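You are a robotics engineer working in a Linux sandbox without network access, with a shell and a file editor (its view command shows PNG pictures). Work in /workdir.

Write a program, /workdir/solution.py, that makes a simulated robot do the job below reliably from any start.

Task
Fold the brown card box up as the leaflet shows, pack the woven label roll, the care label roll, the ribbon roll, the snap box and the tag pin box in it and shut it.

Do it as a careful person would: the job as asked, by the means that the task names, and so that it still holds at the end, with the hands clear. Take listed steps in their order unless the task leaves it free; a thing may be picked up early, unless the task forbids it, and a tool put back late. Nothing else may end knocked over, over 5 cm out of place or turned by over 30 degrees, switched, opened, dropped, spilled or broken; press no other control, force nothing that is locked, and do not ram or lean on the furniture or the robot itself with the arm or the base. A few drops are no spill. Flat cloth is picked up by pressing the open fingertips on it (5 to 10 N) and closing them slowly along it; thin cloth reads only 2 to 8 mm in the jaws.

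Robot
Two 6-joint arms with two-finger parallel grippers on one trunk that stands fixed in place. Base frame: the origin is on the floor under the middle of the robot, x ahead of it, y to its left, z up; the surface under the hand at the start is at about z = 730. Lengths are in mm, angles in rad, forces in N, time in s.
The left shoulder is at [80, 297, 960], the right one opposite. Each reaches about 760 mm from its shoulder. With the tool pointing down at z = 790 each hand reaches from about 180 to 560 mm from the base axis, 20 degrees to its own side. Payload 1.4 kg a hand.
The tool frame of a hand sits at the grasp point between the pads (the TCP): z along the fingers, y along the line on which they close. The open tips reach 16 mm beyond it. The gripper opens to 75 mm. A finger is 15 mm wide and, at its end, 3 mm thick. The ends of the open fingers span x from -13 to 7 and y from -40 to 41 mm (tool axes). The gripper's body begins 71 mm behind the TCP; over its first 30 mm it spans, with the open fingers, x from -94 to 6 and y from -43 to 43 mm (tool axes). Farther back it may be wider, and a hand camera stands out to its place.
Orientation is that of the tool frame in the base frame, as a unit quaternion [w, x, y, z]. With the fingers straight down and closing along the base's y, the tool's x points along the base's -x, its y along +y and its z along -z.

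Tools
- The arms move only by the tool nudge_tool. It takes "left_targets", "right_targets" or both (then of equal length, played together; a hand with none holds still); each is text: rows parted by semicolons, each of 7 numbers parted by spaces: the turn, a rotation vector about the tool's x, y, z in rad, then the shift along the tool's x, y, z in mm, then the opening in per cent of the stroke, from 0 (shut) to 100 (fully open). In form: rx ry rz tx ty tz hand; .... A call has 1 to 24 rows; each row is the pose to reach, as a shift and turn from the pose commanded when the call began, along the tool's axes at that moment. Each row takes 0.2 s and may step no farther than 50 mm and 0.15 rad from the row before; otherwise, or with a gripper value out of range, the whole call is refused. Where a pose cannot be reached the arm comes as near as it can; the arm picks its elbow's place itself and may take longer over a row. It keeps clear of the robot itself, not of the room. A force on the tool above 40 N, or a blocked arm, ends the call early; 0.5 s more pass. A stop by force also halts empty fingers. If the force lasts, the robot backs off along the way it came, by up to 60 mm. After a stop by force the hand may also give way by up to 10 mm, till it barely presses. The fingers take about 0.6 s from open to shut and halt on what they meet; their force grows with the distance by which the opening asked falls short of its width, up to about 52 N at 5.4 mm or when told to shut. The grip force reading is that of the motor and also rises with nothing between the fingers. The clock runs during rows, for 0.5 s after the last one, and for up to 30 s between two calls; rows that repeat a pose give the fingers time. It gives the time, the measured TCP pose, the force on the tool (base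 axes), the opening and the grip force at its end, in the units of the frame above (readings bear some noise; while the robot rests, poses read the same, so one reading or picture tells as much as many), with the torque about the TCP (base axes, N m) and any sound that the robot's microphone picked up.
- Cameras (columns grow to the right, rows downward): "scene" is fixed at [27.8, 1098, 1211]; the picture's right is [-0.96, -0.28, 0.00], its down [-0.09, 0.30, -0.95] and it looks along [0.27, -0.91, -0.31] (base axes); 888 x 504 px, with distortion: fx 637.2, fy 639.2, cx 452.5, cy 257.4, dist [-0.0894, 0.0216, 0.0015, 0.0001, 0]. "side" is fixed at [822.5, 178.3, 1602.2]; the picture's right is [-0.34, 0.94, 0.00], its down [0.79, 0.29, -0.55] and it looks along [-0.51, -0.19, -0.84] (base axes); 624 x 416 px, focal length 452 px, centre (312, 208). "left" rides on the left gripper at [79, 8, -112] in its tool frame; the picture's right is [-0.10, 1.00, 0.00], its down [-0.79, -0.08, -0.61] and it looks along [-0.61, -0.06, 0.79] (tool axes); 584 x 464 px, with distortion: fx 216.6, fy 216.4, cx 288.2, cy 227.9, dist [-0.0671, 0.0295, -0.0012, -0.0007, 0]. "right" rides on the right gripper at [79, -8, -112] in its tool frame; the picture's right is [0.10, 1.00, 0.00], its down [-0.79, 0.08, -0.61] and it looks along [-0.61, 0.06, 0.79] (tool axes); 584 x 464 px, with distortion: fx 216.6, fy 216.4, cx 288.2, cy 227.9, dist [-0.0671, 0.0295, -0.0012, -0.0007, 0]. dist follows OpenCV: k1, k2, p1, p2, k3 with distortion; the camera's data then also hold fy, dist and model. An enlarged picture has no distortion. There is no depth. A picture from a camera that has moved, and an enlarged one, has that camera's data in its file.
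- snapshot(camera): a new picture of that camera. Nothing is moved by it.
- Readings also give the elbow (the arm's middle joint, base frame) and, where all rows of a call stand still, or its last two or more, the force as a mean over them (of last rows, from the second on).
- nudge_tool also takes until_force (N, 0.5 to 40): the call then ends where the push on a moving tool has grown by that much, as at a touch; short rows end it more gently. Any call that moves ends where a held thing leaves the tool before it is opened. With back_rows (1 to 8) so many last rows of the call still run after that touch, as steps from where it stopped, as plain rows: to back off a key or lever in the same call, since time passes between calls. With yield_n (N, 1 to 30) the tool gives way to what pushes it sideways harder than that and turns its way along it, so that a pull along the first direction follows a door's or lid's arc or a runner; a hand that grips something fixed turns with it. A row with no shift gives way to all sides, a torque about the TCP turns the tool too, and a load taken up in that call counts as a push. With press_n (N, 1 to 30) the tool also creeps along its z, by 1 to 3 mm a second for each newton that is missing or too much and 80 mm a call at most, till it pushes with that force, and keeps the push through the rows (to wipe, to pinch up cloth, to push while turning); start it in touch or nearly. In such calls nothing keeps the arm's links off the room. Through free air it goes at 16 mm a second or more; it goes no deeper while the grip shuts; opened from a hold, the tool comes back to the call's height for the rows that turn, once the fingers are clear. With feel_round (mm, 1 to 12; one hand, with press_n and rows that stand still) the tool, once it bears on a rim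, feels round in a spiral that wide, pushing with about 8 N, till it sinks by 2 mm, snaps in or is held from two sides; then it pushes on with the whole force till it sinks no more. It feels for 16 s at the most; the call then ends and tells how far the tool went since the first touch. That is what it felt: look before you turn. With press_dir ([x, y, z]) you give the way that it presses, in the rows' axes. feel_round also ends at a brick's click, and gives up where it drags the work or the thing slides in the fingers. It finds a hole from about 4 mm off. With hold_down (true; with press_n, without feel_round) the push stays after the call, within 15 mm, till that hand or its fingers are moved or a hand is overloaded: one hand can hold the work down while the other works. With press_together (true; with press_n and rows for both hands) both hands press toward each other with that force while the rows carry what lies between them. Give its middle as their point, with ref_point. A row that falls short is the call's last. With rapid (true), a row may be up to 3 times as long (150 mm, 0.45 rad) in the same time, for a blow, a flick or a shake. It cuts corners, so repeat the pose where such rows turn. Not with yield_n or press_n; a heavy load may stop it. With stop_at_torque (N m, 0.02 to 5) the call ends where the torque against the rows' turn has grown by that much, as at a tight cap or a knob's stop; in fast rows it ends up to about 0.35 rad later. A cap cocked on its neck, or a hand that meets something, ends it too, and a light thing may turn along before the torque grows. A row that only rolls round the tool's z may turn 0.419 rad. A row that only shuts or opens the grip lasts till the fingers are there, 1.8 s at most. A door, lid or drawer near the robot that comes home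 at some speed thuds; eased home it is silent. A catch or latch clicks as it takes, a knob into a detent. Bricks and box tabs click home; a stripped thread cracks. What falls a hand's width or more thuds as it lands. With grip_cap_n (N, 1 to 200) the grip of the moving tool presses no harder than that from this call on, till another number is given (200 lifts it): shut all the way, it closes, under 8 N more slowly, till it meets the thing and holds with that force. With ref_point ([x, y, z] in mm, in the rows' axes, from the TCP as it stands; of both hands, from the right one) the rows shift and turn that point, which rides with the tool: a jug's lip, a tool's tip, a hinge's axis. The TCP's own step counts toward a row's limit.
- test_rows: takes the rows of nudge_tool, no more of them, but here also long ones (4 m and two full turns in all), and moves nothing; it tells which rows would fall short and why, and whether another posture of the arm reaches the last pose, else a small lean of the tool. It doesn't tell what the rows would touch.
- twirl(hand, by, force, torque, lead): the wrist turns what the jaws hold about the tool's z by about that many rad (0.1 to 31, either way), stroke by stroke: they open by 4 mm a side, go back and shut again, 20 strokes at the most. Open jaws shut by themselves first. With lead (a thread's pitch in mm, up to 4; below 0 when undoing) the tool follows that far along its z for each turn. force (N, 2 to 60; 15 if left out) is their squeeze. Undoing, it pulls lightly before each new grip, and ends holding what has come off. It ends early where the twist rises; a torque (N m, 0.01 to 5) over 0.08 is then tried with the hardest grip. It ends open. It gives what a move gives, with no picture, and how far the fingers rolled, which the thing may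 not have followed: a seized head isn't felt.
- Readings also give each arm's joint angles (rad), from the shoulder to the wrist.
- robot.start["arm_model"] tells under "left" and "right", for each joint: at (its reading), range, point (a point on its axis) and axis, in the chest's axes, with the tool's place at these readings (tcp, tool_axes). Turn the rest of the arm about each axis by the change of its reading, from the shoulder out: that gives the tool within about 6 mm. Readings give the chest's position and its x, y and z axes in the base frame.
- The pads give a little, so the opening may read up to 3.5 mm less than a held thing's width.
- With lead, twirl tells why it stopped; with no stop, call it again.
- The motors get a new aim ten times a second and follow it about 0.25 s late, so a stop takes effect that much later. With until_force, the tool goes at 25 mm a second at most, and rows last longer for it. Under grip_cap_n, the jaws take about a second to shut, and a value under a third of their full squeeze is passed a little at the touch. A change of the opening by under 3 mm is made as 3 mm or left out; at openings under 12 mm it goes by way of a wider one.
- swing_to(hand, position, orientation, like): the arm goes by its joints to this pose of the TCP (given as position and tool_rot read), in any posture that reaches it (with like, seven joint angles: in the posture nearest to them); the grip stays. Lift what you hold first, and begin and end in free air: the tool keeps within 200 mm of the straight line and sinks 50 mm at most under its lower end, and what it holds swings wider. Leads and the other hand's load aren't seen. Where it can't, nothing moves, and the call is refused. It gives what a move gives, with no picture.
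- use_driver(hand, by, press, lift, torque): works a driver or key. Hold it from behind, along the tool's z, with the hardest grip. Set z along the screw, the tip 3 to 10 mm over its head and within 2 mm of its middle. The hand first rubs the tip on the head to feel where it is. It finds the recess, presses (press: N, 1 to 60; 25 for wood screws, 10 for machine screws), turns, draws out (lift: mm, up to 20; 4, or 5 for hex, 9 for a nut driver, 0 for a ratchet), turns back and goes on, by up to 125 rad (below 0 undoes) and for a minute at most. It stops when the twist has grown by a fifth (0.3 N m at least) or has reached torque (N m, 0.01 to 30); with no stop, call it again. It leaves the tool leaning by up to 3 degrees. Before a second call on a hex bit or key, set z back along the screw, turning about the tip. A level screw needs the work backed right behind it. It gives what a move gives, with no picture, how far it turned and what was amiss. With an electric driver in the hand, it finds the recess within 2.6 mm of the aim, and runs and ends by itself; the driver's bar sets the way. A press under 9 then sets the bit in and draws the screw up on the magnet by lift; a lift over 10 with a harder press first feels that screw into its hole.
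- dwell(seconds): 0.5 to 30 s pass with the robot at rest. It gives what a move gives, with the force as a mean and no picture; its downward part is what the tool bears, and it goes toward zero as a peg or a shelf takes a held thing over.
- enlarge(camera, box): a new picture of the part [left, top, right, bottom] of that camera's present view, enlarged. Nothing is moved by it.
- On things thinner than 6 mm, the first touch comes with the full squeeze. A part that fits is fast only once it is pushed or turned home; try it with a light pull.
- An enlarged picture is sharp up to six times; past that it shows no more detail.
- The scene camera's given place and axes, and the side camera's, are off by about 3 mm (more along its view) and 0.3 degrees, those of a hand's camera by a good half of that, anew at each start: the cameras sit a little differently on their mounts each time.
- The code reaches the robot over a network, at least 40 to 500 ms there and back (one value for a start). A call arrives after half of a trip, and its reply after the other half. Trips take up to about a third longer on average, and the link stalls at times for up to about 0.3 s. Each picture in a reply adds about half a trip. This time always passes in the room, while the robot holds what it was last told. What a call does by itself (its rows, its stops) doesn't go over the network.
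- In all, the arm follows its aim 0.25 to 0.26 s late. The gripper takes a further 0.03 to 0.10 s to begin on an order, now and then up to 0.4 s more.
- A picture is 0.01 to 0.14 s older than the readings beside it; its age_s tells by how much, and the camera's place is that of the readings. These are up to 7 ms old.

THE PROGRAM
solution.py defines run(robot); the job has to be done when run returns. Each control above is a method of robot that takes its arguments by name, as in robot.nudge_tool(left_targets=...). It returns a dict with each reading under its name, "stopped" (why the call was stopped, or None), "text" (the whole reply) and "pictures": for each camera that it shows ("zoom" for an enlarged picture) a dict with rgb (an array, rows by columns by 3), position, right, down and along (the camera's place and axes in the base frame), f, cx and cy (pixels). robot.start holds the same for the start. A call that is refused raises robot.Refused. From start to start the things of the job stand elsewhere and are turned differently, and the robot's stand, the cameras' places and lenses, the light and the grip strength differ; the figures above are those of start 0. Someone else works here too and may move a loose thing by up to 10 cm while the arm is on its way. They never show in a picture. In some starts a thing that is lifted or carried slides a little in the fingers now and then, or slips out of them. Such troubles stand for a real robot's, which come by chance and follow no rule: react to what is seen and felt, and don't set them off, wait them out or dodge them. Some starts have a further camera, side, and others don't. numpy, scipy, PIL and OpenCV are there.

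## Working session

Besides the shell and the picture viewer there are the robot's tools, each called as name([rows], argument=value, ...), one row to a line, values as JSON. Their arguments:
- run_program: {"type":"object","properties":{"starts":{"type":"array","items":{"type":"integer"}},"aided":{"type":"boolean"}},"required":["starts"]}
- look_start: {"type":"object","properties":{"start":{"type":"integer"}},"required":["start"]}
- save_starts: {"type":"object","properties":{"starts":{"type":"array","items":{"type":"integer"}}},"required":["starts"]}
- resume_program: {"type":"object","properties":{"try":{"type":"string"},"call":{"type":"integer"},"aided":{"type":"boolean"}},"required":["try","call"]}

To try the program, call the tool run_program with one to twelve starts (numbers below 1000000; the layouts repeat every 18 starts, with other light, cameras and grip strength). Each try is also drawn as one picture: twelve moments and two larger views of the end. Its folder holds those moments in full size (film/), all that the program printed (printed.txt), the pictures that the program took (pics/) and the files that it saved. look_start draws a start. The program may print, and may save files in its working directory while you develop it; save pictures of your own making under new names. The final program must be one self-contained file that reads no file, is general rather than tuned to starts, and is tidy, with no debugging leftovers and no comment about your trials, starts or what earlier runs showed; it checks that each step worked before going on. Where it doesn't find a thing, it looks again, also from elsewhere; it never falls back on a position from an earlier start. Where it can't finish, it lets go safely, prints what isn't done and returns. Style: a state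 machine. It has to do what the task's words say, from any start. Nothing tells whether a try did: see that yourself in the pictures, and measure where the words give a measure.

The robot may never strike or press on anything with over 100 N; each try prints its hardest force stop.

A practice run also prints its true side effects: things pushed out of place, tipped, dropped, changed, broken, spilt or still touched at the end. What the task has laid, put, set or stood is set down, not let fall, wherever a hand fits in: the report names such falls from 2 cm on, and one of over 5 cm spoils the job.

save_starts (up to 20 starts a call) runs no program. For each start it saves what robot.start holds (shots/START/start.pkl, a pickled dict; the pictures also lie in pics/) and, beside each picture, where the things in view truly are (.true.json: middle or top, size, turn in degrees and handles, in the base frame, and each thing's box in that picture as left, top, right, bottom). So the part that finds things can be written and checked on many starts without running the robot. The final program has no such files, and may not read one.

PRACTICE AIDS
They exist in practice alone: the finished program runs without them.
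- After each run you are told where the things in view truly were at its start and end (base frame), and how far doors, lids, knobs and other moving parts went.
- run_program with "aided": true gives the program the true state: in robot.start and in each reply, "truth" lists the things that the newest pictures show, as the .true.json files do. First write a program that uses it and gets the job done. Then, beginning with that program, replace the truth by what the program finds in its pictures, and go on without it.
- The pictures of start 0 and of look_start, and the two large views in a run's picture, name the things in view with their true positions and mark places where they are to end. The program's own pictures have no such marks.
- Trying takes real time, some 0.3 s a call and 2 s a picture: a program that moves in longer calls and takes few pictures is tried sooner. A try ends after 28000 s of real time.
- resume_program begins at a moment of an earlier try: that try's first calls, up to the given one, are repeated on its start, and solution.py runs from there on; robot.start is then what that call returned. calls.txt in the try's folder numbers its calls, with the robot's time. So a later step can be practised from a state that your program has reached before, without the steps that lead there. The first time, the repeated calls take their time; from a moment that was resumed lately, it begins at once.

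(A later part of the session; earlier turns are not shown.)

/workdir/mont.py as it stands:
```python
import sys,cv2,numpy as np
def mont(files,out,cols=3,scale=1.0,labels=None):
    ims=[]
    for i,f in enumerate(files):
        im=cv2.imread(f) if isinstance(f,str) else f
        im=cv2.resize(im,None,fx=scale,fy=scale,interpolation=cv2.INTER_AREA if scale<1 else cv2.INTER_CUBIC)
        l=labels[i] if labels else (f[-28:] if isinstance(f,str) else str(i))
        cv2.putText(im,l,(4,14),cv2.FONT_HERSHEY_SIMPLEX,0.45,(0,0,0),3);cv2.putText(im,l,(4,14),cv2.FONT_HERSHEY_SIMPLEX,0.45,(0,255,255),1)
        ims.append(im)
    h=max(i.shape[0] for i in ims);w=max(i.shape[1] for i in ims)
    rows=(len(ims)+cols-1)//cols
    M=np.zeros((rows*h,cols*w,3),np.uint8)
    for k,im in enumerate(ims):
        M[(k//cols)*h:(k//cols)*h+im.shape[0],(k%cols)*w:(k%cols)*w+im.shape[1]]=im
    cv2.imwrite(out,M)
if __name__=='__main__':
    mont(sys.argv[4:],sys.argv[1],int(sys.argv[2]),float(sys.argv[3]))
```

View /workdir/runs/143_start202/film.png

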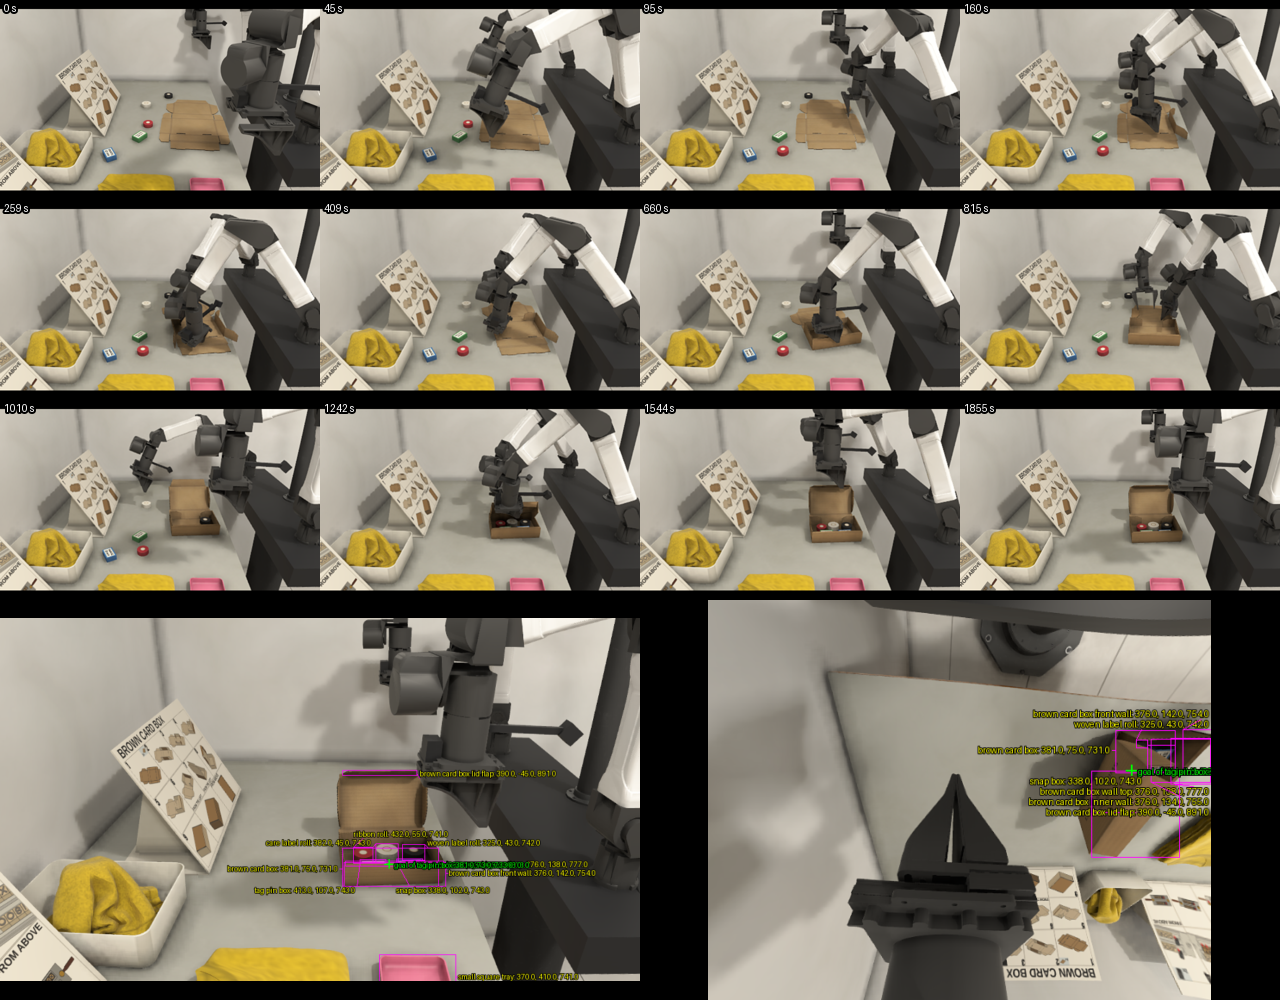

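```bash
cd /workdir; grep -n dwell runs/143_start202/calls.txt | head -5; awk '$1>=640 && $1<=715 {printf "%s:%s:%s ",$1,$2,substr($4,1,5)}' runs/143_start202/calls.txt; echo; ls runs/143_start202/pics | grep png | tail -110 | head -50 | tr '\n' ' '; cat src/2_pictures.py | sed -n 120,250p
```

```text
27:27 36.3 s dwell
693:693 1265.9 s dwell
640:1173.4:nudge 641:1173.5:snaps 642:1173.9:snaps 643:1177.9:nudge 644:1179.0:nudge 645:1179.2:snaps 646:1180.8:nudge 647:1181.0:snaps 648:1182.5:nudge 649:1183.7:nudge 650:1185.3:nudge 651:1189.0:nudge 652:1190.3:nudge 653:1193.1:nudge 654:1194.0:nudge 655:1194.2:snaps 656:1195.6:nudge 657:1196.7:nudge 658:1198.3:nudge 659:1199.7:nudge 660:1203.2:nudge 661:1206.9:nudge 662:1207.8:nudge 663:1208.0:snaps 664:1208.2:snaps 665:1211.3:nudge 666:1212.2:nudge 667:1212.4:snaps 668:1212.7:snaps 669:1222.4:nudge 670:1223.3:nudge 671:1223.5:snaps 672:1223.8:snaps 673:1226.7:nudge 674:1230.4:nudge 675:1232.3:nudge 676:1234.2:nudge 677:1236.3:nudge 678:1238.0:nudge 679:1239.1:nudge 680:1240.2:nudge 681:1240.4:snaps 682:1242.3:nudge 683:1244.0:nudge 684:1245.1:nudge 685:1246.4:nudge 686:1247.5:nudge 687:1248.6:nudge 688:1250.3:nudge 689:1251.4:nudge 690:1254.9:nudge 691:1257.8:nudge 692:1260.2:nudge 693:1265.9:dwell 694:1268.3:nudge 695:1269.2:nudge 696:1269.4:snaps 697:1269.7:snaps 698:1288.5:nudge 699:1289.4:nudge 700:1289.6:snaps 701:1290.0:snaps 702:1305.5:nudge 703:1306.9:nudge 704:1307.8:nudge 705:1308.0:snaps 706:1308.2:snaps 707:1326.0:nudge 708:1326.9:nudge 709:1327.1:snaps 710:1327.4:snaps 711:1343.5:nudge 712:1344.8:nudge 713:1345.7:nudge 714:1345.9:snaps 715:1346.2:snaps 
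558_left.png 559_right.png 562_left.png 563_right.png 572_left.png 573_right.png 576_right.png 578_right.png 587_right.png 595_left.png 596_right.png 600_right.png 602_right.png 615_left.png 616_right.png 619_right.png 621_right.png 629_right.png 638_left.png 639_right.png 642_left.png 644_left.png 652_left.png 660_left.png 661_right.png 664_left.png 667_left.png 681_left.png 683_left.png 691_left.png 699_left.png 700_right.png 703_left.png 706_left.png 714_left.png 722_left.png 723_right.png 726_left.png 727_right.png 730_left.png 731_right.png 740_left.png 756_left.png 757_right.png 760_left.png 761_right.png 766_left.png 767_right.png 770_left.png 771_right.png     def copy(self): return self.mean.copy(),self.cov.copy()
    def restore(self,copy): self.mean,self.cov=(array.copy() for array in copy)
    def expect(self,block,value,spread):
        i=self.index[block];self.mean[i]=value;self.cov[i,:]=0;self.cov[:,i]=0;self.cov[i,i]=np.square(spread)
    def loosen(self,block,spread):
        i=self.index[block];self.cov[i,i]+=np.square(spread)
    def part(self,block,x=None): return (self.mean if x is None else x)[self.index[block]]
    def angle(self,name): return self.part(name)[0]
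    def angles(self,x=None): return dict(zip(CREASES,self.part('creases',x)))
    def box(self,x=None): return box_frame(self.part('box',x))
    def crease(self,name,changes=()):
        """A crease's frame: x outward along the parent panel, y along the crease, z off the parent's face."""
        parent,pivot,axis,_=PANELS[name];axis=np.array([*axis,0.0]);outward=np.cross(UP,axis)
        corners=outline_of(name);ends=corners[np.abs((corners-[*pivot,0])@outward)<0.1]
        return self.box()@panel_frames({**self.angles(),**dict(changes)})[parent]@axes_frame(-axis,UP,ends.mean(0))
    def standing(self,changes=(),skip=()):
        """Points on those parts of the box that rise above the table."""
        points=fold_points(panel_frames({**self.angles(),**dict(changes)}),FACE_PANEL,FACE_POINT)
        kept=(points[:,2]>6)&~np.isin(FACE_PANEL,[NAMES.index(name) for name in skip])
        return apply(self.box(),points[kept])
    def stand(self,x=None):
        chest=frame(p=[60,0,960]);return chest@twist_frame(self.part('stand',x))@inverse(chest)
    def joint_error(self,hand,q,x=None):
        T,points,axes=arm_chain(hand,q);centre=(points[4]+T[:3,3])/2
        return self.part('offset '+hand,x)+SAG*(np.cross(centre-points,-UP)*axes).sum(1)/300
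    def true_pose(self,hand,q,x=None,slack=0):
        return self.stand(x)@forward(hand,q+self.joint_error(hand,q,x)+slack)
    def motor_angles(self,hand,T):
        q=solve_arm(hand,inverse(self.stand())@T)
        return None if q is None else q-self.joint_error(hand,q)
    def picture(self,camera,shot):
        picture=Picture(camera,shot)
        if camera in HANDS:
            picture.joints=solve_arm(camera,picture.reported@inverse(self.mount[camera]))
            self.expect('slack '+camera,0,self.part('slack '+camera,self.prior))
        return picture
    def camera(self,picture,x=None):
        name=picture.camera
        if picture.joints is None: return picture.reported@twist_frame(self.part('scene',x))
        hand=self.true_pose(name,picture.joints,x,self.part('slack '+name,x))
        return hand@self.mount[name]@twist_frame(self.part('mount '+name,x))
    def view(self,picture,x=None):
        """The box's frame as the picture's camera sees it."""
        roll,pitch,lift=self.part('lift',x)
        return inverse(self.camera(picture,x))@self.box(x)@twist_frame([roll,pitch,0,0,0,lift])
    def linearise(self,picture,x,panels,points,normals):
        """The pixels of some rim points, and how they move along their normals with the state."""
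        view=self.view(picture,x);frames=panel_frames(self.angles(x))
        folded=fold_points(frames,panels,points);seen=apply(view,folded);pixels=picture.project(seen)
        slope=np.stack([((picture.project(seen+0.05*e)-pixels)*normals).sum(1)/0.05 for e in np.eye(3)],1)
        twist_slope=np.c_[np.cross(seen,slope),slope];J=np.zeros((len(panels),len(x)));name=picture.camera
        blocks=['scene'] if picture.joints is None else ['stand','offset '+name,'mount '+name,'slack '+name]
        for i in np.concatenate([self.index[block] for block in blocks+['box','lift']]):
            nudged=x.copy();nudged[i]+=1e-5;D=self.view(picture,nudged)@inverse(view)
            J[:,i]=twist_slope@np.r_[D[2,1],D[0,2],D[1,0],D[:3,3]]/1e-5
        for crease in CREASES:
            moved=np.isin(panels,CARRIED[crease]);T=frames[crease];panel=PANELS[crease]
            swing=np.cross(T[:3,:3]@[*panel.axis,0],folded[moved]-apply(T,[*panel.pivot,0]))
            J[moved,self.index[crease][0]]=np.radians((swing*(slope[moved]@view[:3,:3])).sum(1))
        return pixels,J
    def fit(self,pictures,reaches=(20,13,8,5,4,3),least=0.55,start=None,ignored=()):
        """Fit the box's outline. The result is kept if that share of it matches; the share is returned."""
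        x=self.mean if start is None else start;prior=np.linalg.inv(self.cov)
        for reach in reaches:
            matches=[];unhidden=0
            for picture in pictures:
                panels,points,pixels,normals,weights=picture.silhouette(self.view(picture,x),self.angles(x),ignored)
                if len(panels)<6: continue
                offsets,found,free=picture.card_edges(pixels,normals,reach);unhidden+=free.sum()
                targets=pixels+normals*offsets[:,None]
                if found.sum()>3: matches.append((picture,*(a[found] for a in(panels,points,normals,targets,weights))))
            for width in(max(0.8,reach/2.5),max(0.8,reach/4.5)):
                information=prior.copy();gradient=prior@(x-self.mean);matched=0
                for picture,panels,points,normals,targets,weights in matches:
                    pixels,J=self.linearise(picture,x,panels,points,normals);miss=((pixels-targets)*normals).sum(1)
                    trust=weights/(1+(miss/width)**2)**2/(4*width**2)
                    information+=J.T@(J*trust[:,None]);gradient+=J.T@(trust*miss);matched+=(np.abs(miss)<1.5).sum()
                x=x-np.linalg.solve(information,gradient)
        share=matched/max(unhidden,50)
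        if share>=least:
            cov=np.linalg.inv(information);self.mean,self.cov=x,(cov+cov.T)/2
        return share
    def align(self,picture):
        """Fit a picture of the flat blank by a camera that may be far from where it is thought to be."""
        mean,cov=self.mean,self.cov;located=mean.copy();located[self.index['box']]=self.locate([picture],0.25)[0]
        for start in(located,mean):
            self.cov=25*cov;self.fit([picture],(30,20,13,8,5,4),0.7,start)
            rough,self.mean,self.cov=self.mean,mean,cov
            if self.fit([picture],(5,4,3),0.8,rough)>=0.8: return True
        return False
    def scan(self,pictures,creases):
        """Try all angles of some creases, starting from what is expected and from other guesses."""
        views=[self.view(picture) for picture in pictures];expected=self.angles();scores={}
        panels=[i for name in creases for i in CARRIED[name]]
        def score(angles):
            if angles not in scores:
                frames=panel_frames({**expected,**dict(zip(creases,angles))})
                surprise=sum(min(1,abs(angle-expected[name])/30) for name,angle in zip(creases,angles))
                scores[angles]=sum(picture.agreement(view,frames,panels) for picture,view in zip(pictures,views))-surprise
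            return scores[angles]
        def improved(angles,values_of):
            for i,name in enumerate(creases):
                angles=max((angles[:i]+(value,)+angles[i+1:] for value in values_of(name,angles[i])),key=score)
            return angles
        def anywhere(name,angle): return[angle,*range(-45 if name in EARS else 0,126,5)]
        def nearby(name,angle): return range(max(angle-4,-60 if name in EARS else 0),angle+5)
        guesses={tuple(round(expected[name]) for name in creases),(0,)*len(creases),(50,)*len(creases),(90,)*len(creases)}
        if 'back' in creases:
            mixes=[{**expected,'back':back,'lid':lid} for back,lid in product(range(10,91,8),range(0,91,8))]
            guesses.update(sorted((tuple(round(mix[name]) for name in creases) for mix in mixes),key=score)[-3:])
        best=max((improved(improved(improved(guess,nearby),anywhere),nearby) for guess in guesses),key=score)
        for name,angle in zip(creases,improved(improved(best,anywhere),nearby)): self.expect(name,angle,1.5)
    def locate(self,pictures,turn=np.pi):
        """Search the table for the box's outline, turned by up to turn. Returns its pose and the fit."""
        step,corner,shape,half=4,np.array([-180,-760]),(380,300),80
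        pose=self.part('box');frames=panel_frames(self.angles());layers=[]
        for picture in pictures:
            camera=self.camera(picture);pixels,_=picture.plan_view(camera,corner,shape,step,TABLE)
            eye=apply(inverse(self.box()),camera[:3,3]);shadow=np.zeros((2*half+1,)*2,np.uint8)
            for name in NAMES:
                points=apply(frames[name],outline_of(name));stretch=eye[2]/np.maximum(eye[2]-points[:,2:],30)
                cv2.fillPoly(shadow,[np.int32((eye+(points-eye)*stretch)[:,:2]/step+half+0.5)],1)
            template=2.0*shadow-cv2.dilate(shadow,np.ones((11,11),np.uint8))
            layers.append((sample((2*picture.card-1)*picture.free,pixels),np.float32(template)))
        best=(-np.inf,pose)
        for yaw in pose[2]+np.arange(-turn,turn+0.01,0.05):
            M=cv2.getRotationMatrix2D((half,half),-np.degrees(yaw),1)
            score=sum(cv2.matchTemplate(seen,cv2.warpAffine(template,M,template.shape),cv2.TM_CCORR) for seen,template in layers)
            _,peak,_,at=cv2.minMaxLoc(score)
            if peak>best[0]: best=(peak,np.r_[corner+step*(np.array(at)+half),yaw])
        return best[1],best[0]/sum(np.abs(template).sum() for _,template in layers)
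```

```bash
cd /workdir; P=runs/143_start202/pics; python3 mont.py v/m202.png 3 0.85 $P/726_left.png $P/727_right.png $P/730_left.png $P/731_right.png $P/740_left.png $P/757_right.png; ls runs/143_start202/film
```

```text
00_0s.png
01_45s.png
02_95s.png
03_160s.png
04_259s.png
05_409s.png
06_660s.png
07_815s.png
08_1010s.png
09_1242s.png
10_1544s.png
11_1855s.png
```

View /workdir/v/m202.png

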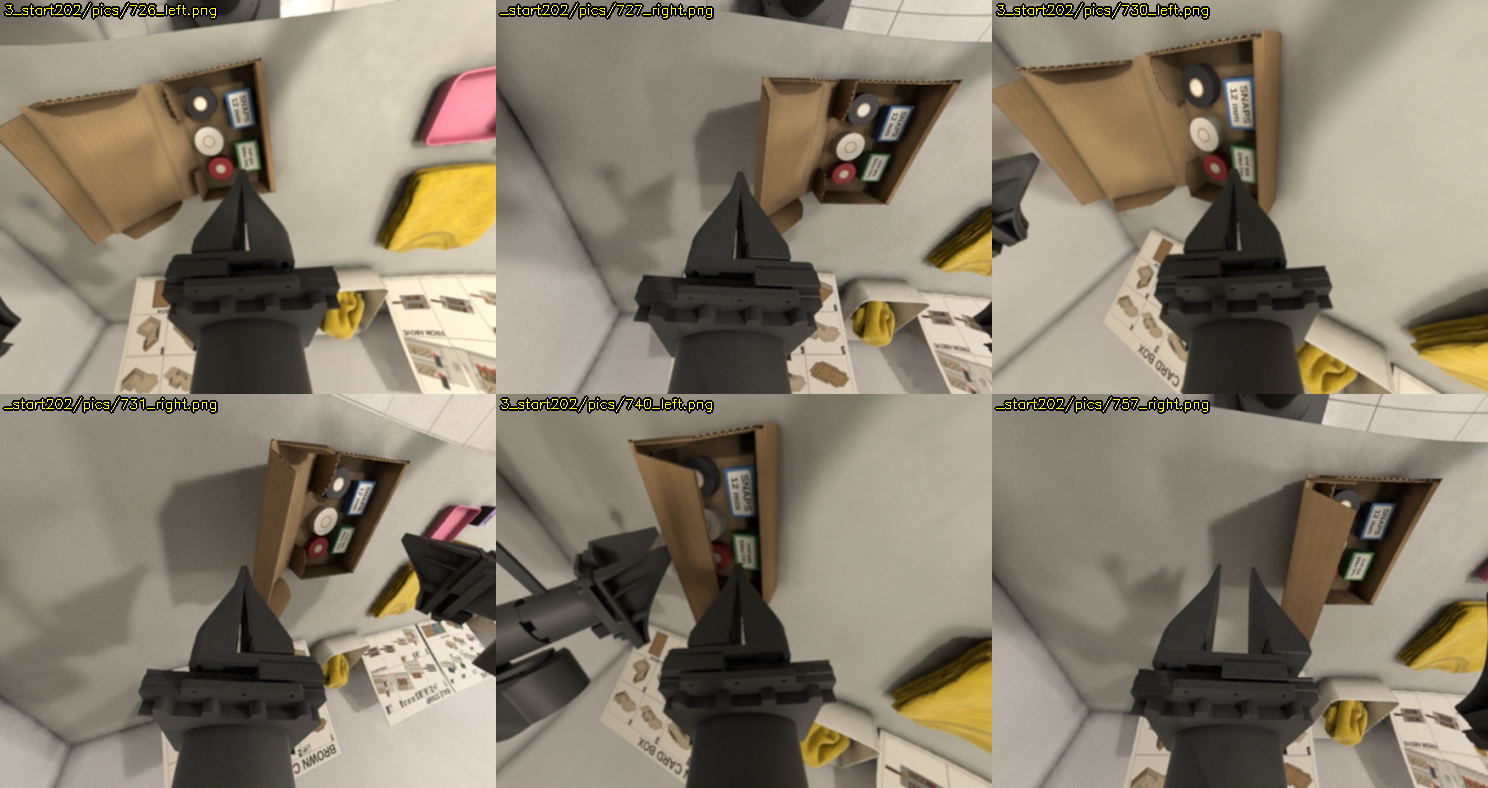

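```bash
cd /workdir; wc -l src/* solution.py; cat src/8*
```

```text
   210 src/1_base.py
   250 src/2_pictures.py
    73 src/3_finding.py
   119 src/4_rig.py
   279 src/5_cell.py
   447 src/6_folding.py
   193 src/7_packing.py
   213 src/8_job.py
  3435 solution.py
  5219 total
"§ The job"
class GiveUp(Exception):
    """A step has failed too often."""
WINDOWS={**dict.fromkeys(SIDES,(83,125)),**dict.fromkeys(EARS[:2],(80,110)),**dict.fromkeys(EARS[2:],(86,125)),**dict.fromkeys(WINGS,(87,125)),'flap':(50,150)}
"# Where the box lies for each stage: its least x, its least distance from the table's edge, how far it lies to the side that its front faces, and by how many degrees its lid is turned away from the robot. Panels on the robot's side need table under their edges."
STAGES={'near side':(400,172,25,4),'walls':(368,48,42,5),'near ear':(396,48,42,1),'front':(374,55,12,4),'near wing':(395,108,105,15),'cover':(382,55,92,-3),'contents':(380,70,25,4)}
"# No more than a corner of the blank juts out over the table's edge."
OVERHANG=75
class Job:
    """The state machine. Each state makes one move, checks its outcome and names the state to go on with."""
    def __init__(self,robot):
        self.cell=Cell(robot);self.belief=self.cell.belief
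        self.tries=Counter();self.prised=set();self.in_doubt=();self.stage=None;self.state=self.survey
    def run(self):
        shaken=False
        while self.state:
            try:
                if shaken: self.recover()
                shaken=False;self.state=self.state()
            except(Trouble,ArithmeticError,LookupError,ValueError) as trouble:
                print(f'{self.state.__name__}: {trouble}');shaken=True
                self.attempt('get past '+self.state.__name__,16)
    def attempt(self,what,limit):
        """Count a try at something. Later tries choose more freely among the ways to do it."""
        self.cell.variety=min(12,5*self.tries[what]);self.tries[what]+=1
        if self.tries[what]>limit: raise GiveUp(f'could not {what}')
    def recover(self):
        self.cell.withdraw()
        if self.state!=self.survey and not self.cell.hold: self.check_creases()
    def work_on(self,*creases):
        """Mark creases as unknown until they have been measured again."""
        self.in_doubt=creases
    def check_creases(self):
        self.cell.observe(*self.in_doubt);self.in_doubt=()
    def is_set(self,name): return WINDOWS[name][0]<=self.belief.angle(name)<=WINDOWS[name][1]
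    def nearest_first(self,names): return sorted(names,key=lambda name:self.belief.crease(name)[0,3])
    def work_pose(self,stage):
        """Where the box is to lie for a stage, turned the way that is nearer to how it lies now."""
        cell=self.cell;least_x,from_edge,y,turn=STAGES[stage];x=max(least_x,cell.near_edge+from_edge)
        if np.cos(self.belief.part('box')[2])<0: return np.array([x,y,np.radians(180+turn)])
        return np.array([x,min(-y,cell.left_bound-290),np.radians(-turn)])
    def position(self,stage):
        """Bring the box to its place for a stage. Once there, it may drift while the work goes well."""
        goal=self.work_pose(stage);leeway=1.7 if stage==self.stage and not self.cell.variety else 1
        for _ in range(5):
            x,y,turn=self.belief.part('box')-goal;near=stage.startswith('near')
            if -13*(1 if near else leeway)<x<(12+18*near)*leeway and abs(y)<20*leeway and abs(wrap(turn))<0.1*leeway: break
            if self.make_room([goal],CLEAR-12): continue
            (tow_box if self.belief.angle('front')>80 else slide_box)(self.cell,goal);self.cell.observe();leeway*=1.15
        self.stage=stage
    def zone(self,goals):
        """Points on the table that the box covers on its way to some poses."""
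        start=self.belief.part('box');points=fold_points(panel_frames(self.belief.angles()),FACE_PANEL,FACE_POINT)[::2]
        changes=[np.r_[goal[:2]-start[:2],wrap(goal[2]-start[2])] for goal in goals]
        poses=[start+t*change for change in changes for t in np.linspace(0,1,6)]
        return np.vstack([apply(box_frame(pose),points)[:,:2] for pose in poses or[start]])
    def in_the_way(self,goals,margin):
        zone=self.zone(goals);gaps={name:cdist([place[:2,3]],zone).min() for name,place in self.cell.items.items()}
        return sorted((name for name in gaps if gaps[name]<margin),key=lambda name:-self.cell.items[name][0,3])
    def make_room(self,goals,margin):
        """Move one item that is in the way to a free spot. Returns whether there was any."""
        names=self.in_the_way(goals,margin)
        if names: self.attempt(f'move the {names[0]} aside',7);self.set_aside(names[0],self.zone(goals))
        return bool(names)
    def spare_places(self,name,origin,zone):
        folded={**dict.fromkeys(CREASES,90),'back':46,'lid':0,'flap':65}
        later=apply(box_frame(self.work_pose('contents'))@inverse(self.belief.box()),self.belief.standing(folded))
        return spare_places(self.cell,name,origin[:2,3],zone,np.r_[later,self.cell.obstacles(skip=[name,*NAMES])])
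    def set_aside(self,name,zone):
        spare=self.spare_places(name,self.cell.items[name],zone);hold,slack=plan_hold(self.cell,name,spare)
        reach=min(np.linalg.norm(from_shoulder(hand,self.cell.items[name][:3,3])) for hand in HANDS)
        if slack<3 and reach>630 and self.tries[f'draw the {name} nearer']<4:
            self.attempt(f'draw the {name} nearer',4);draw_nearer(self.cell,name)
        elif hold is None: raise Trouble(f'no way to move the {name} was found')
        else: set_down(self.cell,pick_up(self.cell,hold),spare)
    def tend_items(self):
        """Set down an item that a trouble has left in a hand, and look for those that are lost."""
        cell=self.cell
        if cell.hold and is_held(cell,cell.hold):
            hold=cell.hold;start=cell.aim(hold.hand)@inverse(hold.at(frame(),0).pose)
            fits_in=self.state==self.pack and best_place(cell,hold,None)[0]>-3 and self.tries['get past pack']%3
            set_down(cell,start,None if fits_in else self.spare_places(hold.name,start,self.zone([self.work_pose('contents')])))
        cell.hold=None;lost=[name for name in ITEMS if name not in cell.places()]
        if lost and(missing:=search(cell,lost)): raise Trouble(f'the {missing[0]} was not found')
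    def survey(self):
        """Find the blank and the items, and learn the arms' errors from views of the blank."""
        cell,belief=self.cell,self.belief;self.attempt('find the box and the items',4)
        pictures=[cell.snapshot(camera) for camera in('scene',*HANDS)]
        belief.forget();belief.expect('box',belief.locate(pictures)[0],[25,25,0.1])
        for picture in pictures: belief.align(picture)
        if not cell.calibrate(): return self.survey
        cell.travel(dict.fromkeys(HANDS));cell.call('dwell',seconds=0.5);pictures=pictures[1:]+[cell.snapshot(hand) for hand in HANDS]
        blank=apply(belief.box(),RIM_POINT);limit=blank[:,0].min()+OVERHANG
        edges=[edge for picture in pictures if(edge:=find_table_edge(belief,picture,limit))]
        if not edges and limit>240: raise Trouble("the table's edge was not seen")
        cell.near_edge=np.median(edges or[limit])
        self.tend_items();items=np.array([place[:2,3] for place in cell.items.values()])
        cell.far_bound=max(items[:,0].max()+45,630)
        cell.right_bound=min(items[:,1].min(),-360)-70;cell.left_bound=max(items[:,1].max()+60,blank[:,1].max()+20,230)
        return self.clear
    def clear(self):
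        """Move items that lie where the blank is to be folded."""
        self.tend_items()
        return self.clear if self.make_room([self.work_pose('near side'),self.work_pose('walls')],CLEAR) else self.sides
    def raise_leaf(self,name,final,stage):
        self.attempt(f'fold the {name}',14);self.tend_items();self.position(stage);self.work_on(*(NAMES[i] for i in CARRIED[name]))
        if self.belief.angle(name)>=20 or name in self.prised:
            self.prised.discard(name);bend(self.cell,name,final);self.check_creases();return
        if not prise(self.cell,name): self.check_creases()
        if self.belief.angle(name)>4.5: self.prised.add(name)
        self.work_on()
    def can_lie_flat(self,side): return all(self.belief.angle(ear)<45 for ear in EARS if PANELS[ear].parent==side)
    def sides(self):
        for name,stage in zip(self.nearest_first(SIDES),('near side','walls')):
            if not self.is_set(name) and self.can_lie_flat(name): self.raise_leaf(name,170,stage);return self.sides
        return self.ears
    def right_a_side(self,tolerance,tries):
        """Stand up a side that leans too far, unless that was tried often enough. Returns whether it did."""
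        for name in SIDES:
            what=f'right the {name} to within {tolerance} degrees';angle=self.belief.angle(name)
            if abs(angle-90.5)>tolerance and self.tries[what]<tries:
                self.attempt(what,tries);self.work_on(name)
                if angle<58: bend(self.cell,name,97)
                else: set_panel(self.cell,name,95,90)
                self.check_creases()
                return True
        return False
    def ears(self):
        """Turn the four ears in, and leave the sides upright."""
        if any(self.belief.angle(name)<65 and self.can_lie_flat(name) for name in SIDES): return self.sides
        if self.right_a_side(26,4): return self.ears
        near,far=self.nearest_first(EARS[:2])
        for name in(*self.nearest_first(EARS[2:])[::-1],far,near):
            if not self.is_set(name) and(self.tries[f'fold the {name}']<4 or self.belief.angle(name)<65):
                self.attempt(f'fold the {name}',8);self.position('near ear' if name==near else 'walls');self.work_on(*(NAMES[i] for i in CARRIED[PANELS[name].parent]))
                fold_ear(self.cell,name,158 if 'front' in name else 161);self.check_creases()
                return self.ears
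        return self.ears if self.right_a_side(5.5,1) else self.front
    def front(self):
        """Raise the front wall, and roll it over the ears until its tabs click."""
        cell,belief=self.cell,self.belief
        if belief.angle('front')<=80 and self.right_a_side(10,3): return self.front
        self.attempt('lock the front wall',14);self.position('front');self.work_on(*FRONT_WALL)
        if belief.angle('front')<7: lift_front(cell,False)
        if belief.angle('front')<28: lift_front(cell,True)
        elif belief.angle('front')<=80 or not cell.clicks:
            roll_front(cell)
            if not cell.clicks: self.work_on(*FRONT_WALL,*SIDES)
        self.check_creases()
        if belief.angle('front')<=80: return self.front
        self.work_on('front');seat_front(cell);self.check_creases();self.tries['seat the front wall']+=1
        is_locked=belief.angle('front')>80 and(cell.clicks or self.tries['seat the front wall']>2)
        return self.cover if is_locked else self.front
    def cover(self):
        """Crease the lid's wings and its flap."""
        for name,final,stage in zip((*self.nearest_first(WINGS),'flap'),(170,170,125),('near wing','cover','cover')):
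            if not self.is_set(name): self.raise_leaf(name,final,stage);return self.cover
        return self.back
    def back(self):
        angle=self.belief.angle('back')
        if angle>38: return self.pack
        self.attempt('raise the back wall',7);self.position('contents');self.work_on('back','lid')
        if angle<15: lift_back(self.cell)
        else: Lid(self.cell).raise_back()
        self.check_creases()
        return self.back
    def pack(self):
        """Put the next item in its slot, by way of a nearer spot if need be, and look into the box."""
        cell=self.cell;self.tend_items()
        name=next((name for name in ITEMS if name not in cell.packed or not fits(name,cell.packed[name])),None)
        if name is None: return self.shut
        self.attempt(f'pack the {name}',9);self.position('contents');hold,slack=plan_hold(cell,name)
        tries=self.tries[f'pack the {name}']
        if slack<(2 if tries==1 else -3) and name in cell.items and tries%3: self.set_aside(name,self.zone([]));return self.pack
        if hold is None: raise Trouble(f'no way to pack the {name} was found')
        set_down(cell,pick_up(cell,hold),None);self.check_contents()
        return self.pack
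    def check_contents(self):
        cell=self.cell;names=list(cell.packed);pictures=cell.observe()
        finds=[spot_items(cell,picture,names,self.belief.box()[:3,3],(110,110)) for picture in pictures]
        for name in names:
            cell.forget(name);seen=[found[name] for found in finds if name in found]
            if seen: cell.note(name,max(seen,key=lambda find:find[0])[1])
    def gape(self): return 180-self.belief.angle('back')-self.belief.angle('lid')
    def shut(self):
        self.attempt('shut the lid',8)
        if self.tries['shut the lid']==1: self.cell.observe('back','lid','flap')
        if self.gape()>50: self.position('contents')
        self.work_on('back','lid','flap')
        if self.gape()<12: press_lid(self.cell)
        else: Lid(self.cell).shut()
        return self.check
    def check(self):
        """Let the card settle with the hands off, and see that the lid has stayed down."""
        self.cell.travel(dict.fromkeys(HANDS));self.cell.call('dwell',seconds=5);self.check_creases()
        if self.gape()>(3 if self.tries['shut the lid']<3 else 6) or self.belief.angle('flap')<75: return self.shut
        self.cell.observe(*SIDES);self.cell.travel(dict.fromkeys(HANDS))
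        if min(map(self.belief.angle,SIDES))<75: raise GiveUp('a side of the box leans out')
        return None
    def abandon(self,reason):
        """Let go safely and tell what is left to do."""
        with suppress(Trouble): self.cell.withdraw()
        with suppress(Trouble):
            if self.cell.hold: self.tend_items()
        with suppress(Trouble): self.cell.travel(dict.fromkeys(HANDS))
        unpacked=', '.join(name for name in ITEMS if name not in self.cell.packed) or 'nothing'
        lid='shut' if self.gape()<6 else 'open'
        print(f'Not done: {reason} (state {self.state.__name__}). The lid is {lid}. Still to pack: {unpacked}.')
def run(robot):
    job=Job(robot)
    try: job.run()
    except GiveUp as reason: job.abandon(reason)
    else: print('The box is folded, packed and shut.')
```

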